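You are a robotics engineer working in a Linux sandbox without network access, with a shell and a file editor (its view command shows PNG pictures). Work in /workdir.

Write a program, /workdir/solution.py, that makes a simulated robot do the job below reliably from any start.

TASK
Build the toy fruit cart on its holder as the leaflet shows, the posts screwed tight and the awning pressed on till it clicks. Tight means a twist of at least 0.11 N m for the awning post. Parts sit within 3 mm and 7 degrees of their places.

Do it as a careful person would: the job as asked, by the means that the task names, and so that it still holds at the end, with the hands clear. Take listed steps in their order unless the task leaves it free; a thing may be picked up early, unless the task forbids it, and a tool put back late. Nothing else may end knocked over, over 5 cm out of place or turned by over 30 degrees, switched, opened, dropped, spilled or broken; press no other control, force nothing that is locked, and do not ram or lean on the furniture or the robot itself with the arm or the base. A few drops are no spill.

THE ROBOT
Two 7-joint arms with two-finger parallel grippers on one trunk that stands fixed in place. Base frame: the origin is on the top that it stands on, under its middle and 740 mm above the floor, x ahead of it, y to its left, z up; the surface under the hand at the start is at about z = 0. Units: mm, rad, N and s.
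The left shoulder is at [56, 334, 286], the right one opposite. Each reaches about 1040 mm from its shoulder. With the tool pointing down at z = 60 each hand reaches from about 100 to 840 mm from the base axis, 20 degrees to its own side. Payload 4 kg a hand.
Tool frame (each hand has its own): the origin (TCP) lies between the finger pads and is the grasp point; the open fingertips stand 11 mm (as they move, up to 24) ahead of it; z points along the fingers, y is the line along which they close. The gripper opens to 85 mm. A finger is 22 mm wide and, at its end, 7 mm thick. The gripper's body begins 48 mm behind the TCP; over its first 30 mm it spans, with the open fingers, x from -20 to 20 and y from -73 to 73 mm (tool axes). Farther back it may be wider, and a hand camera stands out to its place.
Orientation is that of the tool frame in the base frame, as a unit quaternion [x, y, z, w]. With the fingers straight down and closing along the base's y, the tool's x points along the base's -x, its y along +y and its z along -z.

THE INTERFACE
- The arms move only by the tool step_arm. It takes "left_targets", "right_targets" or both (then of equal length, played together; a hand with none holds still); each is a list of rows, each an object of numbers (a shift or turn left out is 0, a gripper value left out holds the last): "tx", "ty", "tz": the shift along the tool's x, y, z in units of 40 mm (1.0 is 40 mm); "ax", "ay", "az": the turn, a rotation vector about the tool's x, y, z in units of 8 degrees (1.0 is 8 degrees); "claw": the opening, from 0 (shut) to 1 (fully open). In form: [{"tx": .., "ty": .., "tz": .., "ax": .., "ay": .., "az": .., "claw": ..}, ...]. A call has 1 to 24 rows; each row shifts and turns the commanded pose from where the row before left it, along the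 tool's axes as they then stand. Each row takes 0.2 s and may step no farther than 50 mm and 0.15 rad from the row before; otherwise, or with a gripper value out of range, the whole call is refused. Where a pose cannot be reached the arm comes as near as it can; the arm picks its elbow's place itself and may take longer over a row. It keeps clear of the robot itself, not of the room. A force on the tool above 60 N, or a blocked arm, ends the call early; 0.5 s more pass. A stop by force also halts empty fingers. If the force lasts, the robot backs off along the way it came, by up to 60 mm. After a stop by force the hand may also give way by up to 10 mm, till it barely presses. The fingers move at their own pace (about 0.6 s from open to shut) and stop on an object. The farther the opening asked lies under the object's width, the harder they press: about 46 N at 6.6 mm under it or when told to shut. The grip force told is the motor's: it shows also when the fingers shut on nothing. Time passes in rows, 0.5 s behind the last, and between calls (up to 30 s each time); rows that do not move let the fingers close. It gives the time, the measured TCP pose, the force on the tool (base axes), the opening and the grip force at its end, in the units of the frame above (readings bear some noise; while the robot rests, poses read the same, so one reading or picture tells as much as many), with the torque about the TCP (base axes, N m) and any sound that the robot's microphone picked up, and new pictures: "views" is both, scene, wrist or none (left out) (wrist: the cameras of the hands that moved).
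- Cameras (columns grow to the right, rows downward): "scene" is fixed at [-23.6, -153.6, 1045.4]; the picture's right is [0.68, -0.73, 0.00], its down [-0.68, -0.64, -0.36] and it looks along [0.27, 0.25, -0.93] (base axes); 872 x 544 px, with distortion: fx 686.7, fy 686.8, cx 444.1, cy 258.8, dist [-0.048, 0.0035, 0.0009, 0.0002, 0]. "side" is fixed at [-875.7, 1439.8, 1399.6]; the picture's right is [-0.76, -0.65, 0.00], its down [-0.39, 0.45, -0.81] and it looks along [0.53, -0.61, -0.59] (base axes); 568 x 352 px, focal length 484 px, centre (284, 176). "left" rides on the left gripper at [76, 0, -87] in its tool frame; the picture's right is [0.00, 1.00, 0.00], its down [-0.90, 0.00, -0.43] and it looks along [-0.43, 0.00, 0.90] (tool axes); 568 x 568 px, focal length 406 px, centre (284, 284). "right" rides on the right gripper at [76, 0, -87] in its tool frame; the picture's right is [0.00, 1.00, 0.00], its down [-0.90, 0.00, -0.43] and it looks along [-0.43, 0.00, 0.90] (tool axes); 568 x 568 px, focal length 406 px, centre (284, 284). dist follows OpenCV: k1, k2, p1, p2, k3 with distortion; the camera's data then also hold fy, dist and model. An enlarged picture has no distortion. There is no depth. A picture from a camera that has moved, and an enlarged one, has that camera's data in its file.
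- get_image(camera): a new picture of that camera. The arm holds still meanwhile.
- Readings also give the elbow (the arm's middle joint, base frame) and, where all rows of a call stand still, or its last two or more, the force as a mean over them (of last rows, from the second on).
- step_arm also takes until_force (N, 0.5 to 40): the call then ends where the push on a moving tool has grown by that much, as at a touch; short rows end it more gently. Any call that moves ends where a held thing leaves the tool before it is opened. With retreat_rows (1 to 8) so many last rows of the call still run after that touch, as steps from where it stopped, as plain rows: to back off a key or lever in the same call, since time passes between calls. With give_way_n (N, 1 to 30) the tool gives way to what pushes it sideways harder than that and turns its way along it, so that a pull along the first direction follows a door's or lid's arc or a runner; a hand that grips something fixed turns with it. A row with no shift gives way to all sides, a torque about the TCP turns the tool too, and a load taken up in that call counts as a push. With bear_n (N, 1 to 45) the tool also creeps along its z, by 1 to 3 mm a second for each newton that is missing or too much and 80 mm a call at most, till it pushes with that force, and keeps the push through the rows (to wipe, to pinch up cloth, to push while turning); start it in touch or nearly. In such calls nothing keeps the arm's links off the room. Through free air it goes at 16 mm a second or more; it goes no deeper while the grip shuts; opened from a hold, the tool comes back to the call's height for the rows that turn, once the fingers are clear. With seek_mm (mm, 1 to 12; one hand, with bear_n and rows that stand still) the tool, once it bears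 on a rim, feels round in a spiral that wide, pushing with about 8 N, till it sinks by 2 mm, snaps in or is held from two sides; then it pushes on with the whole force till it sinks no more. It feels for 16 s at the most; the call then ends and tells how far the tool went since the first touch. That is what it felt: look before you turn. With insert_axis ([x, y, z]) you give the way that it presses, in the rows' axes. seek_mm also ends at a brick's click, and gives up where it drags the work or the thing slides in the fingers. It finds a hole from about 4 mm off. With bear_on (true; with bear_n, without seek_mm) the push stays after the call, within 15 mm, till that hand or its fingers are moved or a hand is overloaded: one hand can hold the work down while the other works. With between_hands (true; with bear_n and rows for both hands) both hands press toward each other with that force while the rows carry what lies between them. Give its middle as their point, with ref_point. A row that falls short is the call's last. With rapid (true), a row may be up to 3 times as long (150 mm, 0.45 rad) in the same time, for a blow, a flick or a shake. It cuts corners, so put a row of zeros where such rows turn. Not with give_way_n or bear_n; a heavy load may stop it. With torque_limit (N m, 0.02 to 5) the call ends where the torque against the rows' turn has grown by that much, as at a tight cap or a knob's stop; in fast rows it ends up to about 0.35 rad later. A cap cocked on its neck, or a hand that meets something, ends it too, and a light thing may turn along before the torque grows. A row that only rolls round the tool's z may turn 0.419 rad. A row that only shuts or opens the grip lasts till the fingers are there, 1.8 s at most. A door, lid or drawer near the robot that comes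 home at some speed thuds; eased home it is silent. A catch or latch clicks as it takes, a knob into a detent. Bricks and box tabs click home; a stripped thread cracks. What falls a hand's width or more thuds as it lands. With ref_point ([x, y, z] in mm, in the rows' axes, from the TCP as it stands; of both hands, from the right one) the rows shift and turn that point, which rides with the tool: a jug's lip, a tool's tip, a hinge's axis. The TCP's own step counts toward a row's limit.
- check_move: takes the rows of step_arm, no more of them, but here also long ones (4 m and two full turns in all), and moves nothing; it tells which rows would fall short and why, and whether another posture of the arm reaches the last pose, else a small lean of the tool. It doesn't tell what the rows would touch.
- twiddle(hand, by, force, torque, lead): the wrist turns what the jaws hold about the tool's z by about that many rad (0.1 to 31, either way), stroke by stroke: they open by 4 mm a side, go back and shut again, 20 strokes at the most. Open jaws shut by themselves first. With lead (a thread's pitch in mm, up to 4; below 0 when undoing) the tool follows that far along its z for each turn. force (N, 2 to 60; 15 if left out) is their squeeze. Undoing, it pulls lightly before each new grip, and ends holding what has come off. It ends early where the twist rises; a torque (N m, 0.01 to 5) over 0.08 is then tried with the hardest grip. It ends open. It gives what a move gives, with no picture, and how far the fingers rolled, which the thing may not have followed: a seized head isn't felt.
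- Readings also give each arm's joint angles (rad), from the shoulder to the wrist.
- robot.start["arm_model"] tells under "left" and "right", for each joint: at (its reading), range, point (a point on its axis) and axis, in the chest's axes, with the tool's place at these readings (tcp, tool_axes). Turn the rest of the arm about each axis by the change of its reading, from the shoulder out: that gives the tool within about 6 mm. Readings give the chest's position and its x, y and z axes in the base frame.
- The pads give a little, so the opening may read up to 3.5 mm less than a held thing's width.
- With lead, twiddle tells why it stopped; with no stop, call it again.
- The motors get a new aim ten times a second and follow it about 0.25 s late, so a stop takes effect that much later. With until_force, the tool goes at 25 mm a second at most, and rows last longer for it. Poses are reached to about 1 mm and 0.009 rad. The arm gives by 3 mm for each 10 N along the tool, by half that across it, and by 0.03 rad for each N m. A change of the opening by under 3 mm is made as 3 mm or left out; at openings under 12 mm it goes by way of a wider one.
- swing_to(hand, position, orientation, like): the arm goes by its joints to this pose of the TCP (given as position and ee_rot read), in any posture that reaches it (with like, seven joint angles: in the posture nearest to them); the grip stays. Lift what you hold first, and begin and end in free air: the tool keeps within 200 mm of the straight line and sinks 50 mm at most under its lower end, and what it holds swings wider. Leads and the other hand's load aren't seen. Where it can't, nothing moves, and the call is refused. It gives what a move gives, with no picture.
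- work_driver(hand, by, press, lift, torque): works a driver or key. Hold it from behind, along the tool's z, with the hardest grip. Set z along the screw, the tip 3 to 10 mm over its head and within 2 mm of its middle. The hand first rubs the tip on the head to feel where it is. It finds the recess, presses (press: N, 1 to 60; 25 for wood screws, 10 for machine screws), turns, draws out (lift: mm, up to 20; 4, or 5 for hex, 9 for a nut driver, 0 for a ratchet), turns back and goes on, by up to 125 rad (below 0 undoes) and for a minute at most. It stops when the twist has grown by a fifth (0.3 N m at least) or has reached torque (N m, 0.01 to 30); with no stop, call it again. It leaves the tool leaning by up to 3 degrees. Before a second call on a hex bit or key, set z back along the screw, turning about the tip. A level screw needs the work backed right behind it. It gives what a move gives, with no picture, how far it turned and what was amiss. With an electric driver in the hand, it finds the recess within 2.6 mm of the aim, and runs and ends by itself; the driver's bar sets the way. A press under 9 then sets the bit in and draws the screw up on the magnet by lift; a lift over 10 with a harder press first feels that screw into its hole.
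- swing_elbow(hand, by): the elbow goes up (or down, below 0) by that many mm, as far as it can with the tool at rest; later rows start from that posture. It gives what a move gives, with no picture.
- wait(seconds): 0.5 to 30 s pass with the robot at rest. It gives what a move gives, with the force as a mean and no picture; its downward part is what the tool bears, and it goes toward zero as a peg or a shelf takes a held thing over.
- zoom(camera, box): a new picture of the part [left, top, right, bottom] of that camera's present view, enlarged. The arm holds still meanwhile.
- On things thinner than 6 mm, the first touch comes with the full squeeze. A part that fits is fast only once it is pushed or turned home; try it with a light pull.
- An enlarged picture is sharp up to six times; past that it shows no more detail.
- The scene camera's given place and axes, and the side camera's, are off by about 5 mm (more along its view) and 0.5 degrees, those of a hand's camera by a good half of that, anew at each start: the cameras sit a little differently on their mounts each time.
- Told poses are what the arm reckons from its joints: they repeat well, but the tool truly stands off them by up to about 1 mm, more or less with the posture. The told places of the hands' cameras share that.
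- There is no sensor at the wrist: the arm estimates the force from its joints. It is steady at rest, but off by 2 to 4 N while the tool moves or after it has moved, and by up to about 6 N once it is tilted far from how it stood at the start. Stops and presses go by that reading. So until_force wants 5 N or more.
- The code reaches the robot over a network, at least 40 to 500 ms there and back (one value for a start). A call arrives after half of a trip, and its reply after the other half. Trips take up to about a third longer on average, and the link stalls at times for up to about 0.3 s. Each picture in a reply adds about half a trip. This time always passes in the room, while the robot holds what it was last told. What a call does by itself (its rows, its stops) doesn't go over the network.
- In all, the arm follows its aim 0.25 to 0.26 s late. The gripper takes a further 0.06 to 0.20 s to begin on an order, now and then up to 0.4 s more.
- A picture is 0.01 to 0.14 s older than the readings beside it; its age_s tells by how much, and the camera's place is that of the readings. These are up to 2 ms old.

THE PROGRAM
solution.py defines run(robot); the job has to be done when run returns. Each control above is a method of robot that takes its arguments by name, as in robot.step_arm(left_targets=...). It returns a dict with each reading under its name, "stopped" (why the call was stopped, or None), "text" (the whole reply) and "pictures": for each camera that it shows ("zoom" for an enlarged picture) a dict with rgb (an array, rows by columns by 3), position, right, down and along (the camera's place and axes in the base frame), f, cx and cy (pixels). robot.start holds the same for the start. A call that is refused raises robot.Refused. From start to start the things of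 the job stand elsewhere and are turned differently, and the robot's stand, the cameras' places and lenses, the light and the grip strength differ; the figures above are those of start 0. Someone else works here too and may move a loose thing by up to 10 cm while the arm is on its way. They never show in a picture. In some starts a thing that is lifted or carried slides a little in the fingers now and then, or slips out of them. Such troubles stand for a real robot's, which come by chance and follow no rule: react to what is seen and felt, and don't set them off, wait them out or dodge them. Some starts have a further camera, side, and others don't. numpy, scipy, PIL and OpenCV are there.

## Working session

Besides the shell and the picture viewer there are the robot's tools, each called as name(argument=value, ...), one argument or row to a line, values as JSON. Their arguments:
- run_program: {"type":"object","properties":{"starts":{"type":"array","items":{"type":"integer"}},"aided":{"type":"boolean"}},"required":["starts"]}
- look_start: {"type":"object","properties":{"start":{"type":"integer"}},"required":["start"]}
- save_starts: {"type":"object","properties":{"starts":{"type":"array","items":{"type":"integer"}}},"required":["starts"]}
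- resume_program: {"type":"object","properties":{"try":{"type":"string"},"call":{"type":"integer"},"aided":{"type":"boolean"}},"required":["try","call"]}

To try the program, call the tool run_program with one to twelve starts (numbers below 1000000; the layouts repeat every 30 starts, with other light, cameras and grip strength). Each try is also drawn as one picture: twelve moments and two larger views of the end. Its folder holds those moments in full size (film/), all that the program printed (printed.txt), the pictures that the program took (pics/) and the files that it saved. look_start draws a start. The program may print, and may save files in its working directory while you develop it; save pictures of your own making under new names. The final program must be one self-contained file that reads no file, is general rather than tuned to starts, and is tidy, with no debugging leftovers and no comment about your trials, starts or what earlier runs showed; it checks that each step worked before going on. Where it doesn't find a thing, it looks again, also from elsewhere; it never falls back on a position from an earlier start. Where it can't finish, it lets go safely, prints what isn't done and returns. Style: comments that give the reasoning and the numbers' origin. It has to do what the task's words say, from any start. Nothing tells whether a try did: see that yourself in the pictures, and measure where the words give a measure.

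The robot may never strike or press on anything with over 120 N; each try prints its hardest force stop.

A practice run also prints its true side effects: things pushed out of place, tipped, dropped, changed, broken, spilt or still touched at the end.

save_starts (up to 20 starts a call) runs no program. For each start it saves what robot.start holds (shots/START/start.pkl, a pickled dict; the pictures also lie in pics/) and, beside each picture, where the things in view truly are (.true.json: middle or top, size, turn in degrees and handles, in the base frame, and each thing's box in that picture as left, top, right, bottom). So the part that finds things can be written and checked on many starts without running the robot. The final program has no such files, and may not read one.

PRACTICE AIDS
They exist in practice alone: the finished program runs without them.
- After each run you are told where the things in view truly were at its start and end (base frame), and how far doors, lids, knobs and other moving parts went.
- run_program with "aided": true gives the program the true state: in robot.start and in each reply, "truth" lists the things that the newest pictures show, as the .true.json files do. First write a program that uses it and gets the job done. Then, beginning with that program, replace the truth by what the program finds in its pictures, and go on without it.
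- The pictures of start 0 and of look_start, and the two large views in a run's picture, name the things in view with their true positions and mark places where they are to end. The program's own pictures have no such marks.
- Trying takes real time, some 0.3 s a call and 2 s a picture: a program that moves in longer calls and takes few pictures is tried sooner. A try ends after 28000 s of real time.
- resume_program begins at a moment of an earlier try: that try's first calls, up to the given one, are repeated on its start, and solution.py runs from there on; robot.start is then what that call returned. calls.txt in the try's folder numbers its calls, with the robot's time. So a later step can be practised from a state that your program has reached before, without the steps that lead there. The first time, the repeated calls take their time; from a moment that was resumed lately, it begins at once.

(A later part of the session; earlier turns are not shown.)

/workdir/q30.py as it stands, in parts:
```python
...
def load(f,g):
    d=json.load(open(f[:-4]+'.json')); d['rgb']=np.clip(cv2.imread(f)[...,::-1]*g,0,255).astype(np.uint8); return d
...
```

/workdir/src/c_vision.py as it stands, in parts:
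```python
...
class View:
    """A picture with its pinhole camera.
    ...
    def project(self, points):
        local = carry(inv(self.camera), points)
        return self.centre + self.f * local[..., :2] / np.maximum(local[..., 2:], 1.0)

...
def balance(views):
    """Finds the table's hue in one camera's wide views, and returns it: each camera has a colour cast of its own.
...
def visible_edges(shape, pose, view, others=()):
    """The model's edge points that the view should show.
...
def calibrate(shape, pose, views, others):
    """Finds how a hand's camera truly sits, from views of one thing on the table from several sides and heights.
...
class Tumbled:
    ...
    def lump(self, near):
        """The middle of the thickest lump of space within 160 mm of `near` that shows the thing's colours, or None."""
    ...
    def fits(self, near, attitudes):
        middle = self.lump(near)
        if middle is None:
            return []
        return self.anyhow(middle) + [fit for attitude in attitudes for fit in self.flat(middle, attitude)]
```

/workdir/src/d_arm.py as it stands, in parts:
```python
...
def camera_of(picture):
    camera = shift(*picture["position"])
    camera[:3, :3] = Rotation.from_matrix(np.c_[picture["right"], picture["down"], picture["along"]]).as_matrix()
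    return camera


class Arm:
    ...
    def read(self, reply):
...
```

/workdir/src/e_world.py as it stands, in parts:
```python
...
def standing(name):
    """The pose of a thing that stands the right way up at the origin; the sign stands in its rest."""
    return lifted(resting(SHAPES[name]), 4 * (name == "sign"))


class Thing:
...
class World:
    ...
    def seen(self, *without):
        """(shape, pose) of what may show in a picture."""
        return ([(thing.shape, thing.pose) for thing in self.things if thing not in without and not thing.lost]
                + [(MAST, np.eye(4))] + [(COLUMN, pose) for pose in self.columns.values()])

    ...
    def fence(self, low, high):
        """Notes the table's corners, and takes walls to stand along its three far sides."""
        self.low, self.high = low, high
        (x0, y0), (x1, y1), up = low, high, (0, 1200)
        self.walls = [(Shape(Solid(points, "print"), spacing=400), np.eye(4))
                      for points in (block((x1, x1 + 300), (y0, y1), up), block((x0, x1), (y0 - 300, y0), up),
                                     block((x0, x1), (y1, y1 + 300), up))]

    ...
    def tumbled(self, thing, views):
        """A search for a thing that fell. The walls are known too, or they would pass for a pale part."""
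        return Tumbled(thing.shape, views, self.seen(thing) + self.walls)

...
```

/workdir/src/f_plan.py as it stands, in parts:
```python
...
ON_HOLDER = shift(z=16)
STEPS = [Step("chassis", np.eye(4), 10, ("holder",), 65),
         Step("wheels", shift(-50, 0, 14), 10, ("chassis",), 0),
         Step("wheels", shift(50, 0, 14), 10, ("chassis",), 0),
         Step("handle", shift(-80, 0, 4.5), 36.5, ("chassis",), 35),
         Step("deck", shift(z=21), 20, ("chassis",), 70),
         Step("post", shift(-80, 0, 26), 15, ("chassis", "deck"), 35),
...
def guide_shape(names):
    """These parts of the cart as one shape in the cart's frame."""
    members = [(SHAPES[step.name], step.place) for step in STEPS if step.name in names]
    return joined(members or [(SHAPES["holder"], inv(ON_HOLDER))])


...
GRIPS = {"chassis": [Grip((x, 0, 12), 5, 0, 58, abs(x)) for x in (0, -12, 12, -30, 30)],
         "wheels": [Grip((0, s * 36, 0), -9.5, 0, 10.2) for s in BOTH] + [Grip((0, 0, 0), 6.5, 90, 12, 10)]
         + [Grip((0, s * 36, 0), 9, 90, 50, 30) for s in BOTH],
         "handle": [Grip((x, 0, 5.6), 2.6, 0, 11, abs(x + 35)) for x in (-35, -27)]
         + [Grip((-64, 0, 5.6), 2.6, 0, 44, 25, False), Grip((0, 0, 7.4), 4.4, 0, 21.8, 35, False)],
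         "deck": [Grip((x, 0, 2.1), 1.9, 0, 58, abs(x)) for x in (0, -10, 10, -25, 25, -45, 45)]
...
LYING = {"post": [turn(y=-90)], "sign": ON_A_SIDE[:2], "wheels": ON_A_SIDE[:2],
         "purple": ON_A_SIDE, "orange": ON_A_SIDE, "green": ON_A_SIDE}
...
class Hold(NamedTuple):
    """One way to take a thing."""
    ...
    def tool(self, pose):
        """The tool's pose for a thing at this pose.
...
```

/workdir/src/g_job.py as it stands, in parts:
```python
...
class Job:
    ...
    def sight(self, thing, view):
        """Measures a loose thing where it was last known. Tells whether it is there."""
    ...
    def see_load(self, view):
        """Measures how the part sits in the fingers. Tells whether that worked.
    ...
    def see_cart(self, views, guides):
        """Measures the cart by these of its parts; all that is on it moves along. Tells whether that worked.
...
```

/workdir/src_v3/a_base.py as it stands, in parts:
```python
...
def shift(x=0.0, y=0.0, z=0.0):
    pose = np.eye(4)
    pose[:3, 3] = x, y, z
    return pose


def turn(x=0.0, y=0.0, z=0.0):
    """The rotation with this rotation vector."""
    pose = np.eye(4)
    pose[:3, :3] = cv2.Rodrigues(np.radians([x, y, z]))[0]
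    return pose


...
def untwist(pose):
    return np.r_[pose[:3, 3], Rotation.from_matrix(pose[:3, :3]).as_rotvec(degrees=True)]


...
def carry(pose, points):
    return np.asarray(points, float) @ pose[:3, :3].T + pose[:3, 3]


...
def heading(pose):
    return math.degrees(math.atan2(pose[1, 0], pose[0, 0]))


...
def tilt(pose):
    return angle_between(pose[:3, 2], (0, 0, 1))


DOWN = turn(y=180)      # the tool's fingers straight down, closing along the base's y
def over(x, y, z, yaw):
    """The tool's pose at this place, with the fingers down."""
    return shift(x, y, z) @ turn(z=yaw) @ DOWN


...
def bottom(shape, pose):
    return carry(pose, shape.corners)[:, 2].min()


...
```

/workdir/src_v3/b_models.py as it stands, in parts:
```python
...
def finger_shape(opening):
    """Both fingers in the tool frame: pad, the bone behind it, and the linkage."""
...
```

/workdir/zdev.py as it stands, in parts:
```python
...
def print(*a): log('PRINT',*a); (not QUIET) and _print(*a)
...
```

View /workdir/v/p383.png

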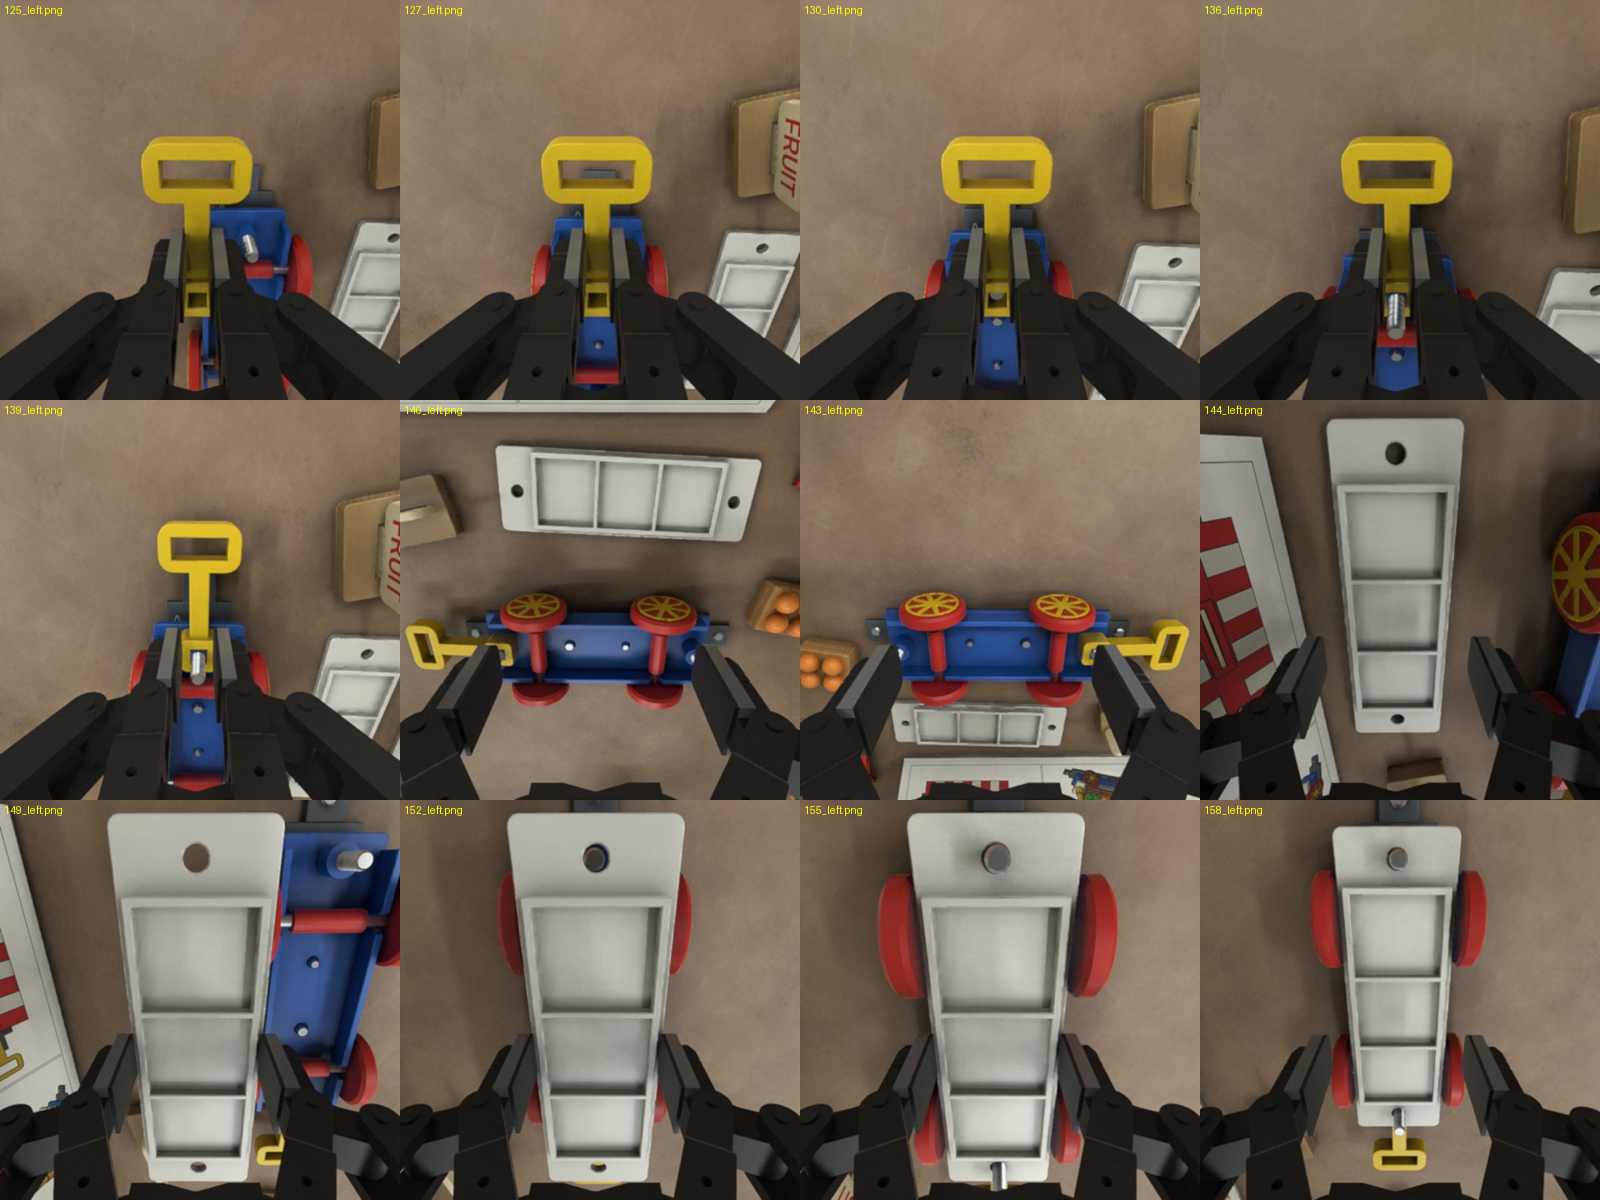

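```bash
cd /workdir && python3 - <<'E'
import glob,os,re
from PIL import Image, ImageDraw
fs=sorted([f for f in glob.glob('runs/071_start383/pics/*.png') if 159<=int(os.path.basename(f).split('_')[0])<=200],key=lambda f:int(os.path.basename(f).split('_')[0]))
print([os.path.basename(f) for f in fs])
fs=fs[:12]
M=Image.new('RGB',(400*4,400*3))
for k,f in enumerate(fs):
    im=Image.open(f).convert('RGB').resize((400,400)); ImageDraw.Draw(im).text((4,4),os.path.basename(f),fill=(255,255,0)); M.paste(im,(400*(k%4),400*(k//4)))
M.save('v/p383.png')
E
cat zdev.py
```

```text
['159_left.png', '166_left.png', '168_left.png', '172_left.png', '179_left.png', '181_left.png', '182_left.png', '184_left.png', '186_left.png', '189_left.png', '191_left.png', '192_left.png', '193_left.png', '197_left.png', '199_left.png']
# ======== development harness
import pickle as _pk, time as _time, traceback as _tb, os as _os
np.set_printoptions(precision=2, suppress=True, linewidth=200)
_LOG=[]; _REC=[]; _TR=[]
def log(*a):
    _LOG.append(' '.join(str(x) for x in a))
    if SAVE:
        with open('log.txt','a') as f: f.write(_LOG[-1]+'\n')
def _fmt(T): return f"[{T[0,3]:.1f} {T[1,3]:.1f} {T[2,3]:.1f} y{heading(T):.1f} t{angle_between(T[:3,2],(0,0,np.sign(T[2,2]) or 1)):.1f}]"
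class _Robot:
    def __init__(s,robot,replay=None):
        s.r=robot; s.replay=list(replay[1:]) if replay else []; s.start=replay[0][2] if replay else robot.start; s.Refused=robot.Refused
        _REC.append(('start',{},{**s.start,'pictures':{}})); s.t=_time.process_time()
    def __getattr__(s,name):
        def call(**k):
            cpu=_time.process_time()-s.t
            if s.replay:
                n,_,r=s.replay.pop(0)
                if n!=name: raise RuntimeError(f'replay mismatch at {len(_REC)}: {n} vs {name}')
            elif _ARMED and name=='step_arm' and len(rows:=k.get('left_targets') or k.get('right_targets'))>=6:
                _ARMED.clear(); j=int(_RNG.integers(1,len(rows)-2)); rows=[dict(x) for x in rows[:j+2]]; w=_JOB[0].arm.held_width
                rows[j]['claw']=min(1.0,(w+14)/85); rows+=[{'claw':0.0}]
                r=dict(s.r.step_arm(**{_JOB[0].arm.name+'_targets':rows},views='none')); r['stopped']='INJECTED: the held thing left the tool'
            else: r=getattr(s.r,name)(**k)
            if CAST and r.get('pictures'):
                r=dict(r); r['pictures']={c:{**p,'rgb':_cast(c,p['rgb'])} for c,p in r['pictures'].items()}
            _REC.append((name,k,{**r,'pictures':{c:{a:b for a,b in p.items() if a!='rgb'} for c,p in (r.get('pictures') or {}).items()}}))
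            h='left' if 'left_targets' in k else 'right' if 'right_targets' in k else k.get('hand') or k.get('camera')
            o={a:b for a,b in k.items() if not a.endswith('targets') and a not in('hand','position','orientation','like') and b!='none'}
            txt=f"#{len(_REC)-1} {name} {h} n{len(k.get(str(h)+'_targets',[]))} {o or ''}"
            if f'{h}_position' in r:
                T=shift(*r[h+'_position']); T[:3,:3]=Rotation.from_quat(r[h+'_ee_rot']).as_matrix()
                extra=[l for l in r['text'].split('\n') if l.strip() and not l.startswith(('left_','right_','chest','clock','truth','head pan','left joints','right joints'))]
                txt+=f" t={r['clock']:.0f} {_fmt(T@inv(DOWN))} w{r[h+'_gripper_width']} F{np.array(r[h+'_contact_force'])} M{np.array(r[h+'_ft_torque'])} {(r['stopped'] or '').split(';')[0].replace('the force on the tool changed by as much as was asked','TOUCH')} {' | '.join(e for e in extra if not r['stopped'] or r['stopped'][:40] not in e)[:400]}"
            log(txt+(f' cpu{cpu:.0f}' if cpu>1.5 else ''))
            s.t=_time.process_time()
            return r
        return call
_measure=measure; _FITS=[]
def measure(shape,pose,views,others,sigma,reaches,axes=None):
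    f=_measure(shape,pose,views,others,sigma,reaches,axes)
    import sys
    who=sys._getframe(1).f_code.co_name
    if who not in('look_for','calibrate') and not(who=='<listcomp>' and sys._getframe(2).f_code.co_name=='calibrate'):
        n=[k for k,v in SHAPES.items() if v is shape]; A=shift(*carry(pose,shape.middle)) if axes is None else axes
        log(f"   {who} {n[0] if n else 'guide'} {_fmt(f.pose)} d{untwist(inv(A)@f.pose@inv(pose)@A)} share {f.share:.2f} score {f.score:.2f} fit{len(_FITS)}")
        _FITS.append(None if SAVE else (shape,f.pose,views,others) if KEEP is None or len(_FITS) in KEEP else None)
    return f
def _wrap(cls,name):
    f=getattr(cls,name)
    def g(self,*a,**k):
        d=[x.name+(_fmt(x.pose) if isinstance(x,Thing) else '') if hasattr(x,'name') else f'{x.arm.name} lean{x.lean} pitch{x.pitch:.0f} flip{x.flip} {x.grip[:4]} o{x.opening}' if isinstance(x,Hold) else x if isinstance(x,int) else '' for x in a]
        log(f"== {name}",*d)
        try: return f(self,*a,**k)
        except Trouble as e:
            if not getattr(e,'told',0): log('!! TROUBLE',e); e.told=1
            if 'cannot be found' in str(e): raise RuntimeError('dev stop')
            if e.told==1:
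                e.told=2; _TR.append(str(e))
                if _TR[-3:]==[str(e)]*3 and 'slipped' not in str(e): raise RuntimeError('dev stop, thrice the same')
            raise
    setattr(cls,name,g)
_stock=World.take_stock
def _take_stock(self,views):
    m=_stock(self,views); log('stock',self.low,self.high,' '.join(t.name+_fmt(t.pose) for t in self.things),'missing',m); return m
World.take_stock=_take_stock
_run=run; _print=print
def print(*a): log('PRINT',*a); (not QUIET) and _print(*a)
QUIET=True; KEEP=None; REPLAY=None; SAVE=True; SNAP=None; _SNAPS={}
def _snap(job):
    w=job.world
    return dict(clock=max(r[2].get('clock',0) for r in _REC[-3:]),things=[(t.name,t.pose.copy(),{k:v for k,v in t.__dict__.items() if k not in('name','pose','shape','failures')}) for t in w.things],low=w.low,high=w.high,cart=job.cart.copy(),arm=job.arm and job.arm.name,corr=[a.correction for a in job.arms],hues=[a.hue for a in job.arms],aims=[a.aim for a in job.arms])
def _restore(job,d):
    w=job.world
    for n,p,e in d['things']: t=Thing(n,p); t.__dict__.update(e); w.things.append(t)
    w.fence(d['low'],d['high']); job.cart=d['cart']
    for a,c,h in zip(job.arms,d['corr'],d.get('hues',[np.array([.19,-.21])]*2)):
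        a.correction=c; a.hue=h
        if a.name==d['arm']: job.arm=a
_fit=Job.fit
def _fit2(self,step,*a):
    _SNAPS[len(_REC)-1+(SNAP[1] if SNAP else 0)]=dict(_snap(self),step=step); return _fit(self,step,*a)
Job.fit=_fit2
CAST=None
def _cast(c,rgb): return np.clip(np.asarray(rgb)*np.array(CAST.get(c,(1,1,1))),0,255).astype(np.uint8)
DROP=(); SEED=0; _ARMED=[]; _DONE=set(); _JOB=[]; _RNG=None
_aim=Job.aim
def _aim2(self,step,hold):
    global _RNG
    n=[i for i,x in enumerate(STEPS) if x is step][0]
    if _RNG is None: _RNG=np.random.default_rng(SEED+int(abs(self.cart[0,3])*1000)%1000)
    if n in DROP and n not in _DONE: _DONE.add(n); _ARMED.append(1); _JOB[:]=[self]
    return _aim(self,step,hold)
Job.aim=_aim2
#EXPERIMENT
for _n in ('take','move_aside','set_down','aim','insert','screw','press','fit','find_again','find_near','wriggle','draw_out','push','tip_over','calibrate','put_down_x','inspect','stand_back'):
    if hasattr(Job,_n): _wrap(Job,_n)
def run(robot):
    replay=None
    if REPLAY:
        import sys; sys.path.insert(0,'/workdir'); import recs; replay=recs.rec(*REPLAY)
    global SNAP
    st=replay[0][2] if replay else robot.start
    if st['clock']>0 and not SNAP:
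        import glob
        best=(1e9,None)
        for p in sorted(glob.glob('/workdir/runs/*/snaps.pkl'))[::-1]:
            if p<'/workdir/runs/026': break
            for n,d in _pk.load(open(p,'rb')).items():
                e=sum(norm(a[:3,3]-st[h+'_position']) for a,h in zip(d['aims'],('left','right')))+(abs(d['clock']-st['clock'])/30 if 'clock' in d else 0.3)
                if e<best[0]: best=(e,(p.split('/')[-2],n))
        SNAP=best[1]; log('SNAP',best)
    try:
        if SNAP:
            d=_pk.load(open(f'/workdir/runs/{SNAP[0]}/snaps.pkl','rb'))[SNAP[1]]
            pass
            job=Job(_Robot(robot,replay)); _restore(job,d)
            job.work(); job.stand_back()
        else: _run(_Robot(robot,replay))
    except Exception as e:
        log(repr(e) if isinstance(e,Trouble) else _tb.format_exc()); _print('EXC',repr(e))
    finally:
        if SAVE:
            open('log.txt','w').write('\n'.join(_LOG)+'\n'); _pk.dump(_REC,open('rec.pkl','wb')); _pk.dump(_SNAPS,open('snaps.pkl','wb'))
```

View /workdir/v/p383.png

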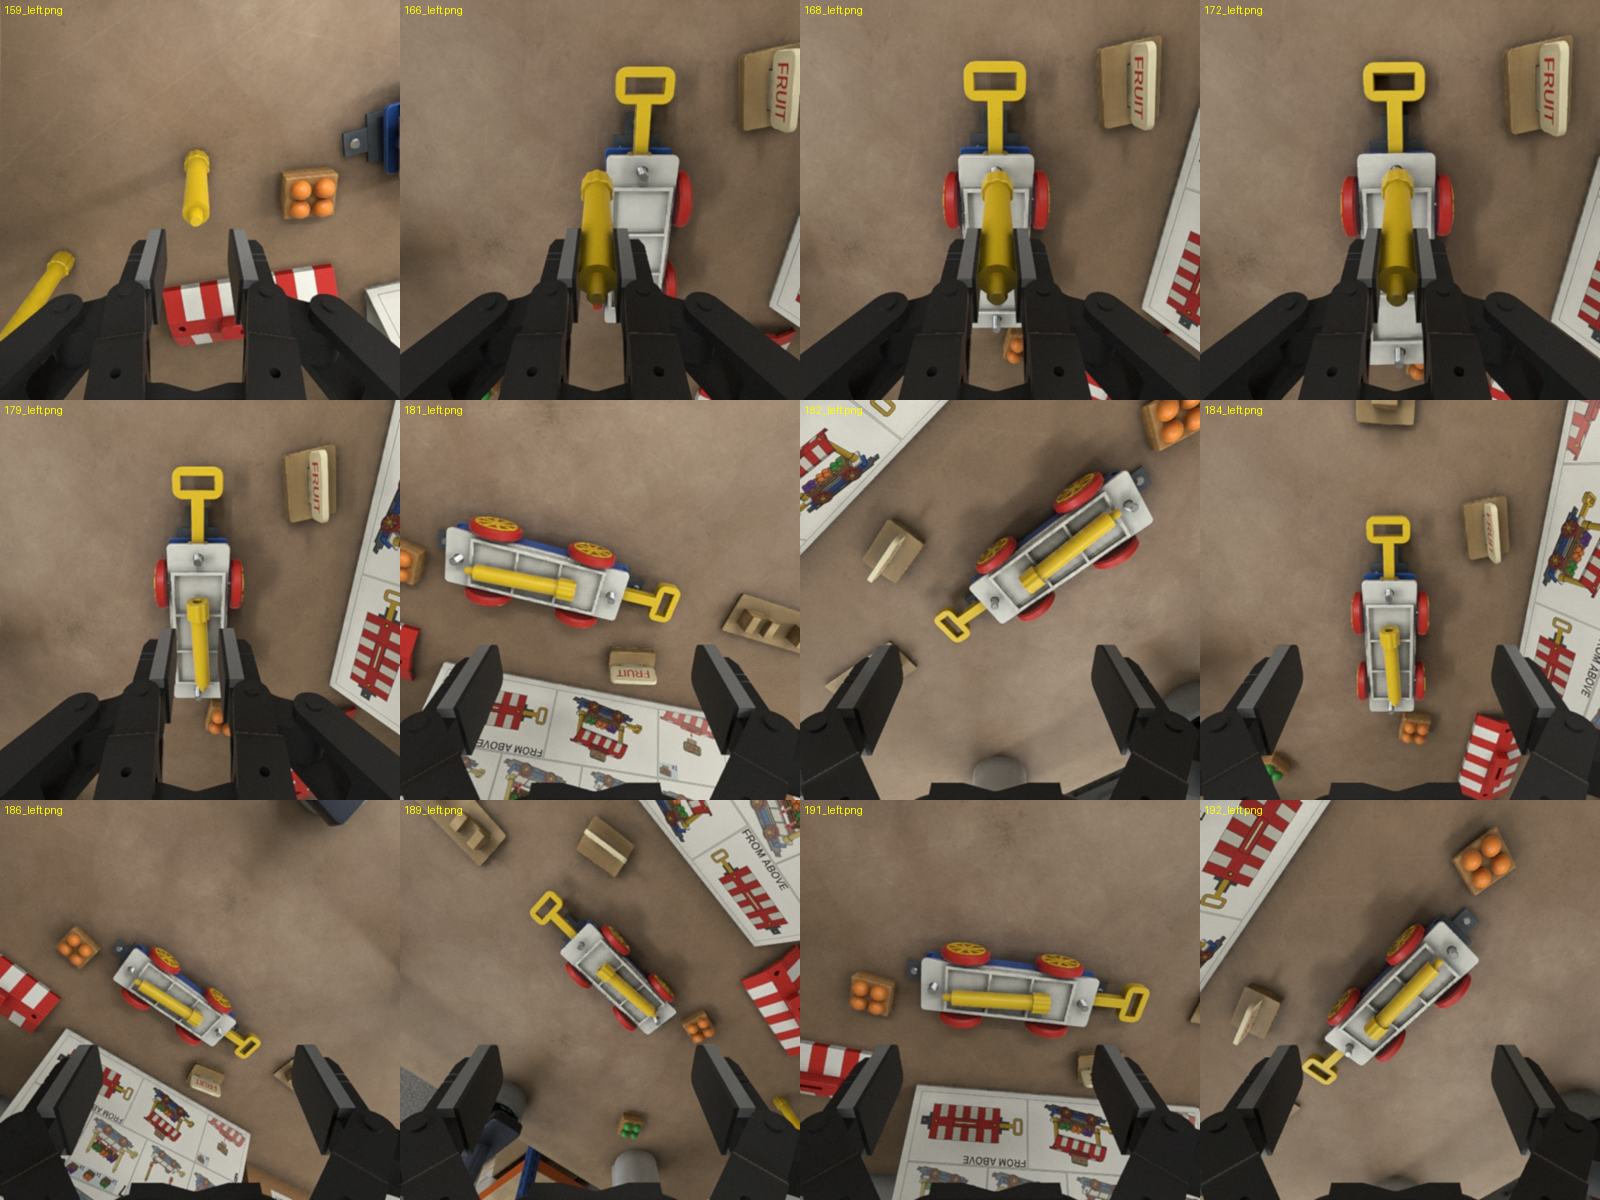

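```bash
cd /workdir && cat recs.py js.py | head -70; cat runs/071_start383/pics/168_left.json; echo; ls runs/071_start383/pics | grep png | sort -n | head -32 | tr '\n' ' '; sed -n 1,40p q37.py | cut -c1-220
```

```text
import pickle,glob,cv2,os
def rec(run,n=10**6):
    d=f'/workdir/runs/{run}'; R=pickle.load(open(d+'/rec.pkl','rb'))
    L=[(i,c,p) for i,(_,k,r) in enumerate(R) if i for c,p in (r.get('pictures') or {}).items()]
    fs=sorted(glob.glob(d+'/pics/*.png'),key=lambda f:int(os.path.basename(f).split('_')[0]))[-len(L):]
    for (i,c,p),f in zip(L,fs):
        if 'rgb' not in p and i<=n:
            assert f.endswith(c+'.png'),(f,c,i); p['rgb']=cv2.imread(f)[...,::-1].copy()
    return R[:n+1]
# a job restored from a snapshot, with the current code, no robot
import os; os.environ['OMP_NUM_THREADS']='1'; os.environ['OPENBLAS_NUM_THREADS']='1'
import pickle,numpy as np,time
exec(compile(open('/workdir/solution.py').read(),'/workdir/solution.py','exec'))
SAVE=False; print=_print
def job_from(run,n):
    R=pickle.load(open(f'/workdir/runs/{run}/rec.pkl','rb'))
    class Rb: start=R[0][2]; Refused=KeyError
    job=Job(Rb); d=pickle.load(open(f'/workdir/runs/{run}/snaps.pkl','rb'))[n]; _restore(job,d)
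    for a,p in zip(job.arms,d['aims']): a.aim=a.pose=p
    return job
{"position": [345.0, 185.5, 246.9], "right": [0.9999, -0.0001, 0.015], "down": [-0.0067, -0.8978, 0.4403], "along": [0.0134, -0.4404, -0.8977], "f": 405.7, "cx": 284.0, "cy": 284.0, "age_s": 0.051}
000_left.png 000_right.png 000_scene.png 000_side.png 004_left.png 005_left.png 007_left.png 008_left.png 010_left.png 017_right.png 018_right.png 020_right.png 021_right.png 023_right.png 027_scene.png 030_right.png 031_right.png 033_right.png 034_right.png 036_right.png 043_left.png 044_left.png 045_left.png 047_left.png 048_left.png 056_right.png 064_right.png 066_right.png 070_right.png 073_right.png 074_right.png 082_right.png import sys; S0=[int(x) for x in sys.argv[1:]]; sys.argv=['x','plain','all']
exec(open('q32.py').read().split("def one(s)")[0])
tiles=[]
for s in S0:
    views=views_of(s)
    class Rb: start=pickle.load(open(f'shots/{s%30}/start.pkl','rb'))
    w=Job(Rb).world; w.find_table(views); L=[x for x in truth(s%30) if x['name']=='leaflet'][0]; p=w.things[0].pose; P=shift(*L['centre'][:2])@turn(z=L['yaw'])
    for k in range(3):
        f=_measure(SHAPES['leaflet'],p,views,(),(20,20,.01,.01,.01,3),(35,12,8)); p=f.pose; print(s,(inv(P)@p)[:2,3],round(heading(inv(P)@p),1),round(f.share,2),round(f.score))
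    f=_measure(SHAPES['leaflet'],P,views,(),(20,20,.01,.01,.01,3),(4,4)); print(s,'from truth',(inv(P)@f.pose)[:2,3],round(f.share,2),round(f.score))
    v=views[-1]; im=v.rgb[...,::-1].astype(np.uint8).copy()
    for Q,c in((P,(0,0,255)),(w.things[0].pose,(255,0,0))):
        for q in v.project(carry(Q,SHAPES['leaflet'].solids[0].corners)): cv2.circle(im,tuple(q.astype(int)),2,c,-1)
    tiles.append(im[:300,100:700])
cv2.imwrite('v/leaf.png',np.vstack(tiles))
```

```bash
cd /workdir && sed -n 50,150p src/e_world.py
```

```text
    def __init__(self, arms):
        self.things, self.walls = [], []
        self.low, self.high = np.array([-100.0, -750.0]), np.array([800.0, 750.0])      # the table's corners
        self.columns = {arm: shift(*arm.shoulder[:2]) for arm in arms}

    def named(self, name):
        return [thing for thing in self.things if thing.name == name]

    def seen(self, *without):
        """(shape, pose) of what may show in a picture."""
        return ([(thing.shape, thing.pose) for thing in self.things if thing not in without and not thing.lost]
                + [(MAST, np.eye(4))] + [(COLUMN, pose) for pose in self.columns.values()])

    def obstacles(self, arm, *without):
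        guards = [(COLUMN_GUARD, pose) for pose in self.columns.values()]
        parked = [(PARKED_ARM, pose) for other, pose in self.columns.items() if other is not arm]
        return self.seen(arm.held, *without) + guards + parked + self.walls

    def on_table(self, points, margin=0.0):
        return np.all((points[..., :2] > self.low + margin) & (points[..., :2] < self.high - margin), axis=-1)

    def find_table(self, views):
        """The table is the largest patch of its brown. Walls may stand right at its far edge and its ends."""
        xs, ys = np.arange(-300, 1100, 10), np.arange(-1000, 1000, 10)
        points = np.stack(np.meshgrid(xs, ys, [0.0], indexing="ij"), -1)[:, :, 0]
        brown = np.zeros(points.shape[:2], np.uint8)
        for view in views:
            pixels = view.project(points)
            wood = view.shares(view.sample(view.rgb, pixels)) @ colours_of("wood")
            wood = np.uint8(wood * view.sample(view.free(()), pixels / 3) > 0.6)
            brown |= cv2.morphologyEx(wood, cv2.MORPH_OPEN, np.ones((3, 3)))    # drops specks of the leaflet's print
        _, labels = cv2.connectedComponents(brown)
        top = labels == np.bincount(labels[brown > 0]).argmax()
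        xs, ys = xs[top.sum(1) > 0.2 * top.sum(1).max()], ys[top.sum(0) > 0.2 * top.sum(0).max()]
        self.fence(np.array([xs[0], ys[0]], float), np.array([xs[-1], ys[-1]], float))
        self.find_leaflet(views, points, brown)

    def fence(self, low, high):
        """Notes the table's corners, and takes walls to stand along its three far sides."""
        self.low, self.high = low, high
        (x0, y0), (x1, y1), up = low, high, (0, 1200)
        self.walls = [(Shape(Solid(points, "print"), spacing=400), np.eye(4))
                      for points in (block((x1, x1 + 300), (y0, y1), up), block((x0, x1), (y0 - 300, y0), up),
                                     block((x0, x1), (y1, y1 + 300), up))]

    def find_leaflet(self, views, points, brown):
        """The leaflet is as pale as the walls. But it is a notch in the table's brown, which fringes its foot.

        Things that lie near blur that notch, so that the leaflet's edges decide between the likeliest turns."""
        probes = np.array(list(product(range(-255, 256, 30), range(-141, 0, 30), [0])))
        under = (np.abs(probes[:, 0]) < 210) & (probes[:, 1] > -96)
        spots, options = points[self.on_table(points, 60) & (brown == 0)], []
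        for yaw in range(0, 360, 5):
            cells = (spots[:, None] + carry(turn(z=yaw), probes) - points[0, 0]) / 10 + 0.5
            wood = View.sample(brown.astype(np.float32), cells[..., 1::-1])
            worth = wood[:, ~under].mean(1) - 2 * wood[:, under].mean(1)
            options.append((worth.max(), shift(*spots[worth.argmax()]) @ turn(z=yaw)))

        def fitted(pose):
            return measure(SHAPES["leaflet"], pose, views, (), (20, 20, 0.01, 0.01, 0.01, 3), (35, 12, 8))

        fits = [fitted(pose) for _, pose in sorted(options, key=lambda option: -option[0])[:9]]
        self.things.append(Thing("leaflet", fitted(max(fits, key=lambda fit: fit.score).pose).pose))

    def look_for(self, name, views, count=1, without=(), near=None):
        """Poses at which the views show such a thing standing, the best first. What is known already is left out."""
        shape, others = SHAPES[name], self.seen(*without)
        slack = max(10, shape.radius / 6)

        def allowed(points):
            close = near is None or norm(points[..., :2] - near[:2], axis=-1) < 150 + shape.radius
            return self.on_table(points) & close

        found = []
        search = Search(shape, standing(name), views, [view.free(others) for view in views])
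        yaws = np.arange(0, INVENTORY[name][1], 15)
        for pose, ratings in search.best(allowed, count + 3, yaws, max(5, shape.radius / 9)):
            view = views[np.argmax(ratings / [view.mm_per_pixel(pose[:3, 3]) for view in views])]
            fit = measure(shape, pose, [view], others, (slack, slack, 0.1, 0.02, 0.02, 8), (1.8 * slack, 4, 2))
            found.append((np.sort(ratings)[-2:].mean() + fit.share, fit.pose))
        poses = []
        for worth, pose in sorted(found, key=lambda entry: -entry[0]):
            if worth > 0.8 and all(norm((pose - other)[:2, 3]) > 20 for other in poses):
                poses.append(pose)
        return poses[:count]

    def tumbled(self, thing, views):
        """A search for a thing that fell. The walls are known too, or they would pass for a pale part."""
        return Tumbled(thing.shape, views, self.seen(thing) + self.walls)

    def take_stock(self, views):
        """Looks for all that is not known yet. Returns the names of the kit's parts that are still missing."""
        for name, (count, _) in INVENTORY.items():
            missing = count - len(self.named(name))
            for pose in self.look_for(name, views, missing) if missing else ():
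                # The carton is nearly the table's colour, and must not be imagined where a part or the robot stands.
                if name != "carton" or clearance([(SHAPES[name], pose)], self.seen(*self.named("leaflet"))) > -5:
                    self.things.append(Thing(name, pose))
        return [name for name, (count, _) in INVENTORY.items() if name not in SCENERY and len(self.named(name)) < count]
```

```bash
cd /workdir && cat > off383.py <<'E'
import os; os.environ['OMP_NUM_THREADS']='1'; os.environ['OPENBLAS_NUM_THREADS']='1'
import pickle,json,glob,sys,numpy as np
src=''.join(open(f).read()+'\n\n' for f in sorted(glob.glob('/workdir/src/*.py')))
exec(compile(src,'src','exec'))
np.set_printoptions(precision=2,suppress=True,linewidth=200)
D='runs/071_start383/pics/'
def fmt(T): return f"[{T[0,3]:.1f} {T[1,3]:.1f} {T[2,3]:.1f} y{heading(T):.1f} t{tilt(T):.1f}]"
MOUNT=shift(76,0,-87); MOUNT[:3,:3]=Rotation.from_matrix(np.c_[(0,1,0),(-.904,0,-.427),(-.427,0,.904)]).as_matrix()
def pic(n):
    p=json.load(open(glob.glob(D+f'{n:03d}_*.json')[0])); p['rgb']=cv2.imread(glob.glob(D+f'{n:03d}_*.png')[0])[...,::-1].copy(); return p
CORR=np.eye(4); HUE=None
def view(n,opening=85):
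    p=pic(n); c=camera_of(p); tool=c@inv(MOUNT)
    v=View(p,c@CORR,[(finger_shape(opening),tool)],HUE); v.tool=tool; return v
HUE=balance([view(n) for n in (4,5,7,8,10)])
class Rb: start=pickle.load(open('shots/23/start.pkl','rb')); Refused=KeyError
job=Job(Rb); w=job.world; w.fence(np.array([-50.,-600]),np.array([720.,700]))
def add(name,pose,step=None): t=Thing(name,pose); t.step=step; w.things.append(t); return t
holder=add('holder',shift(345,30)@turn(z=-90))
CORR,holder.pose=calibrate(holder.shape,holder.pose,[view(n) for n in (43,44,45,47,48)],w.seen(holder))
job.cart=holder.pose@ON_HOLDER
for k in range(5): add(STEPS[k].name,job.cart@STEPS[k].place,k)
for n,x,y,a in (('purple',524,-369,8),('orange',378,-129,169),('green',140,-222,-59),('sign',451,170,-78),('sign rest',451,170,-78),('post',388,-385,0),('awning',510,-208,-96),('leaflet',612,133,-89),('wheel rest',348,333,-93)):
    add(n,shift(x,y)@turn(z=a)@(standing(n) if n!='leaflet' else np.eye(4)))
post=add('post',shift(323,-218)); arm=job.arm=job.arms[0]
def overlay(v,items,name=None,box=None,k=3):
    im=cv2.resize(v.rgb[...,::-1].astype(np.uint8),None,fx=k,fy=k,interpolation=cv2.INTER_CUBIC)
    for shape,pose,c in items:
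        for q in v.project(carry(pose,visible_edges(shape,pose,v)[0])): cv2.circle(im,tuple((q*k).astype(int)),1,c,-1)
    if box: im=im[box[1]*k:box[3]*k,box[0]*k:box[2]*k]
    if name: cv2.imwrite(name,im)
    return im
E
cat > q39.py <<'E'
exec(open('off383.py').read())
print('corr',untwist(CORR),fmt(holder.pose))
v=view(159,30); print('tool',fmt(v.tool@DOWN),job.sight(post,v),fmt(post.pose))
hold=Hold(arm,GRIPS['post'][0],0,0,0,30); tool=over(*post.pose[:2,3],hold.tool(post.pose)[2,3],heading(v.tool@DOWN))
arm.held,arm.held_width,arm.grip=post,15.5,inv(tool)@post.pose; g0=arm.grip.copy()
_m=measure
def measure(*a,**k):
    f=_m(*a,**k); print('    ',sys._getframe(1).f_code.co_name,fmt(f.pose),f'share {f.share:.2f} count {f.count} score {f.score:.1f}'); return f
tiles=[]
for n in (166,168,172):
    v=view(n,16); arm.pose=v.tool; post.pose=v.tool@arm.grip
    print(n,'tool',fmt(v.tool@DOWN),'as grasped',fmt(v.tool@g0)); print(job.see_load(v),fmt(post.pose))
    if n==166: print(job.see_cart([v],STEPS[5].guides),fmt(job.cart))
    tiles.append(overlay(v,[(post.shape,v.tool@g0,(255,0,0)),(post.shape,post.pose,(0,0,255)),(guide_shape(('chassis','deck')),job.cart,(0,255,0))],box=(200,190,360,450)))
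cv2.imwrite('v/p383b.png',np.hstack(tiles))
E
timeout 300 python3 q39.py 2>&1 | tail -40
```

```text
corr [ 0.92  0.19 -5.1  -0.04  0.17  0.03] [345.8 30.2 -0.0 y-90.0 t0.0]
tool [322.8 -215.9 158.6 y-16.3 t0.2] True [324.6 -217.5 0.5 y0.1 t0.2]
166 tool [310.1 110.5 171.3 y-90.0 t0.5] as grasped [310.6 109.9 75.3 y-73.6 t0.3]
     see_load [309.9 110.8 75.2 y-73.6 t0.2] share 0.88 count 69 score 53.7
     swung [309.9 111.1 75.4 y-73.6 t0.2] share 0.87 count 68 score 55.5
True [309.9 110.8 75.2 y-73.6 t0.2]
     see_cart [347.1 28.7 16.9 y-90.0 t0.3] share 0.57 count 96 score 109.6
True [347.1 28.7 16.9 y-90.0 t0.3]
168 tool [346.3 108.2 161.0 y-90.0 t1.2] as grasped [347.7 106.8 65.1 y-73.6 t1.0]
     see_load [347.4 107.7 64.9 y-73.6 t0.8] share 0.86 count 67 score 47.8
     swung [347.4 107.5 64.2 y-73.6 t0.7] share 0.85 count 66 score 49.1
True [347.4 107.7 64.9 y-73.6 t0.8]
172 tool [345.9 108.7 144.5 y-90.6 t0.8] as grasped [347.2 108.3 48.6 y-74.2 t0.7]
     see_load [347.0 110.5 48.5 y-74.2 t1.2] share 0.71 count 58 score 44.2
     swung [347.1 110.6 48.2 y-74.1 t1.4] share 0.72 count 59 score 44.4
True [347.0 110.5 48.5 y-74.2 t1.2]
```

View /workdir/v/p383b.png

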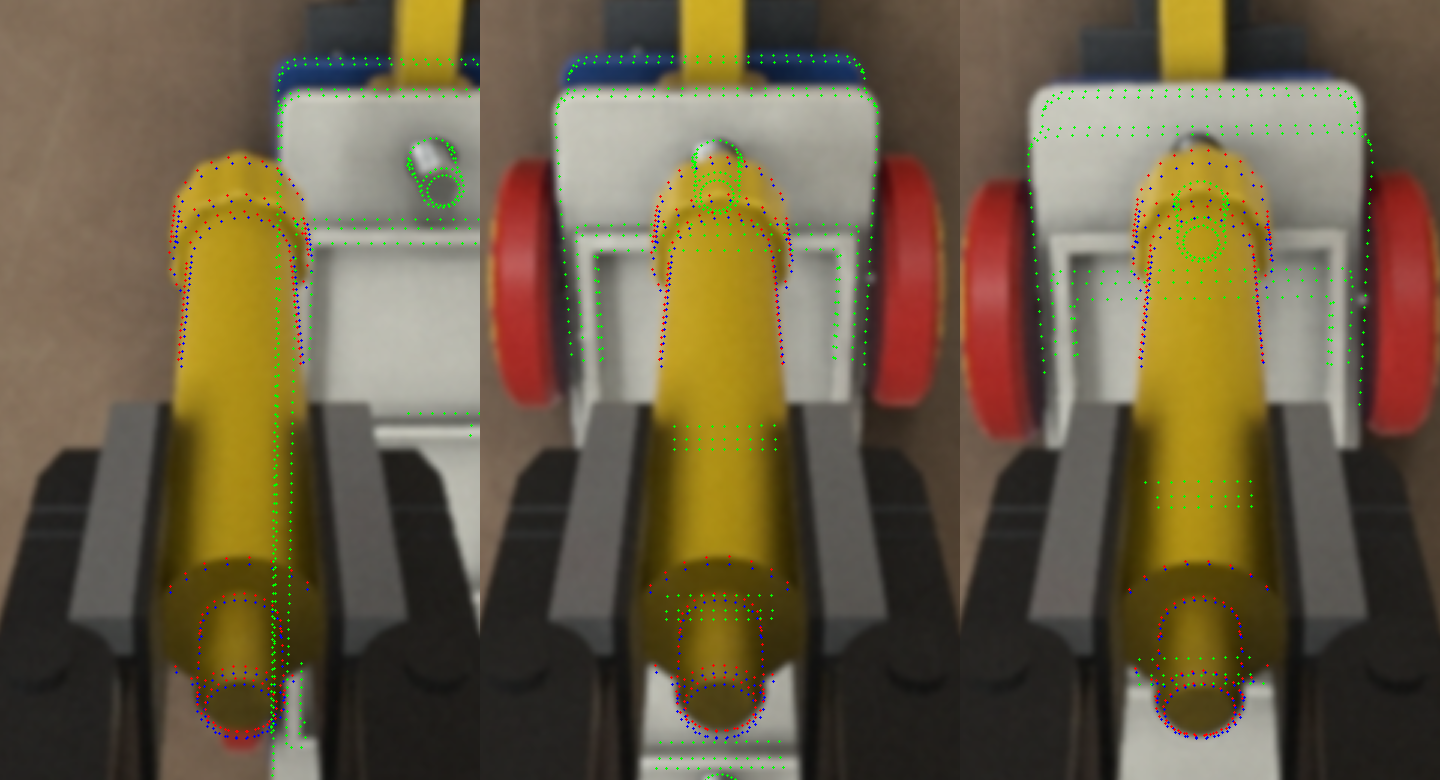

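```bash
cd /workdir && cat > q40.py <<'E'
exec(open('off383.py').read())
v=view(172,16); post.pose=shift(347,110.5,48.5)
G=guide_shape(('chassis','deck')); mem=[t for t in w.things if t.name in('chassis','deck')]
for a in (0,3,6,9,12):
    p=job.cart@shift(-36.8)@turn(y=-a)@shift(36.8)
    f=measure(G,p,[v],w.seen(*mem),(2.5,2.5,1,.4,3,2),(4,2,1,1),job.cart@shift(-36.8)); print(a,untwist(inv(job.cart)@f.pose),round(f.share,2),f.count,round(f.score))
post.lost=True
for ns in ((181,182,184),(191,192,193)):
    views=[view(n) for n in ns]
    T=w.tumbled(post,views); m=T.lump(post.middle); print('lump',m)
    for f in T.fits(post.middle,LYING['post']): print(fmt(f.pose),carry(f.pose,post.shape.middle),round(f.share,2),f.count,round(f.score),round(bottom(post.shape,f.pose),1))
    for yaw in (-88,):
        p=shift(347,16,55)@turn(z=yaw)@turn(y=90)@shift(z=-54.4); f=measure(post.shape,p,views,w.seen(post),(4,4,4,6,6,6),(4,3,2,1)); print('truth',fmt(f.pose),carry(f.pose,post.shape.middle),round(f.share,2),f.count,round(f.score))
    if ns[0]==181: cv2.imwrite('v/p383c.png',np.hstack([np.vstack([overlay(v,[(post.shape,f.pose,(0,0,255))],k=1),cv2.cvtColor(cv2.resize(np.uint8(255*e),(568,568)),cv2.COLOR_GRAY2BGR)]) for v,e in zip(views,T.evidence)]))
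E
timeout 400 python3 q40.py 2>&1 | tail -40
```

```text
0 [ 0.23  0.66 -0.18 -0.01 -1.85  0.11] 0.29 45 38
3 [-0.29  0.62  2.55  0.03 -5.12  0.02] 0.28 44 45
6 [-1.29  0.24  5.23 -0.07 -8.49 -0.27] 0.47 67 66
9 [ -0.82   0.14   7.25  -0.07 -10.24  -0.35] 0.46 64 72
12 [ -0.37   0.84   9.24   0.07 -12.03   0.17] 0.7 94 93
lump [347.99  23.97  55.4 ]
[345.8 70.4 55.1 y-177.4 t90.1] [348.39  16.02  55.02] 0.44 190 116 44.3
[345.7 70.4 55.0 y-177.2 t90.0] [348.35  16.03  54.98] 0.44 195 115 44.2
[345.8 70.4 55.0 y2.8 t90.0] [348.39  16.04  55.02] 0.44 194 119 44.3
[351.5 -45.1 55.4 y-176.5 t90.3] [348.75   9.25  55.09] 0.19 83 76 44.5
[351.5 -45.1 55.4 y3.5 t90.3] [348.75   9.25  55.09] 0.19 83 76 44.5
[345.8 70.4 55.1 y2.6 t90.1] [348.39  16.02  55.02] 0.44 190 116 44.3
[345.8 70.4 55.1 y2.8 t90.1] [348.39  16.02  55.02] 0.44 190 116 44.3
[348.8 63.7 10.8 y72.0 t90.0] [331.99  11.97  10.8 ] 0.0 0 0 0.0
[337.7 58.1 10.8 y84.0 t90.0] [331.99   3.97  10.8 ] 0.0 0 0 0.0
[326.3 82.1 10.8 y96.0 t90.0] [331.99  27.97  10.8 ] 0.0 0 0 0.0
truth [345.7 70.4 55.0 y0.2 t90.0] [348.34  16.03  54.99] 0.41 179 109
lump [348.36  23.14  55.97]
[345.8 70.4 55.5 y-177.1 t90.1] [348.5   16.11  55.42] 0.45 201 128 44.7
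[345.7 70.5 55.6 y3.0 t90.1] [348.49  16.13  55.48] 0.48 211 132 44.8
[345.7 70.4 55.6 y-176.9 t90.1] [348.49  16.1   55.44] 0.46 206 129 44.8
[350.8 -36.3 53.8 y-176.9 t87.7] [348.53  18.01  55.99] 0.23 101 70 43.1
[350.8 -36.3 53.8 y3.1 t87.7] [348.53  18.01  55.99] 0.23 101 70 43.1
[345.8 70.4 55.5 y2.9 t90.1] [348.5   16.11  55.42] 0.45 201 128 44.7
[345.8 70.4 55.5 y-177.3 t90.1] [348.5   16.11  55.42] 0.45 201 128 44.7
[349.2 62.9 10.8 y72.0 t90.0] [332.36  11.14  10.8 ] 0.0 0 0 0.0
[342.0 53.2 10.8 y84.0 t90.0] [336.36  -0.86  10.8 ] 0.0 0 0 0.0
[330.7 73.2 10.8 y96.0 t90.0] [336.36  19.14  10.8 ] 0.0 0 0 0.0
truth [345.7 70.4 55.5 y4.0 t90.0] [348.48  16.12  55.47] 0.46 205 130
```

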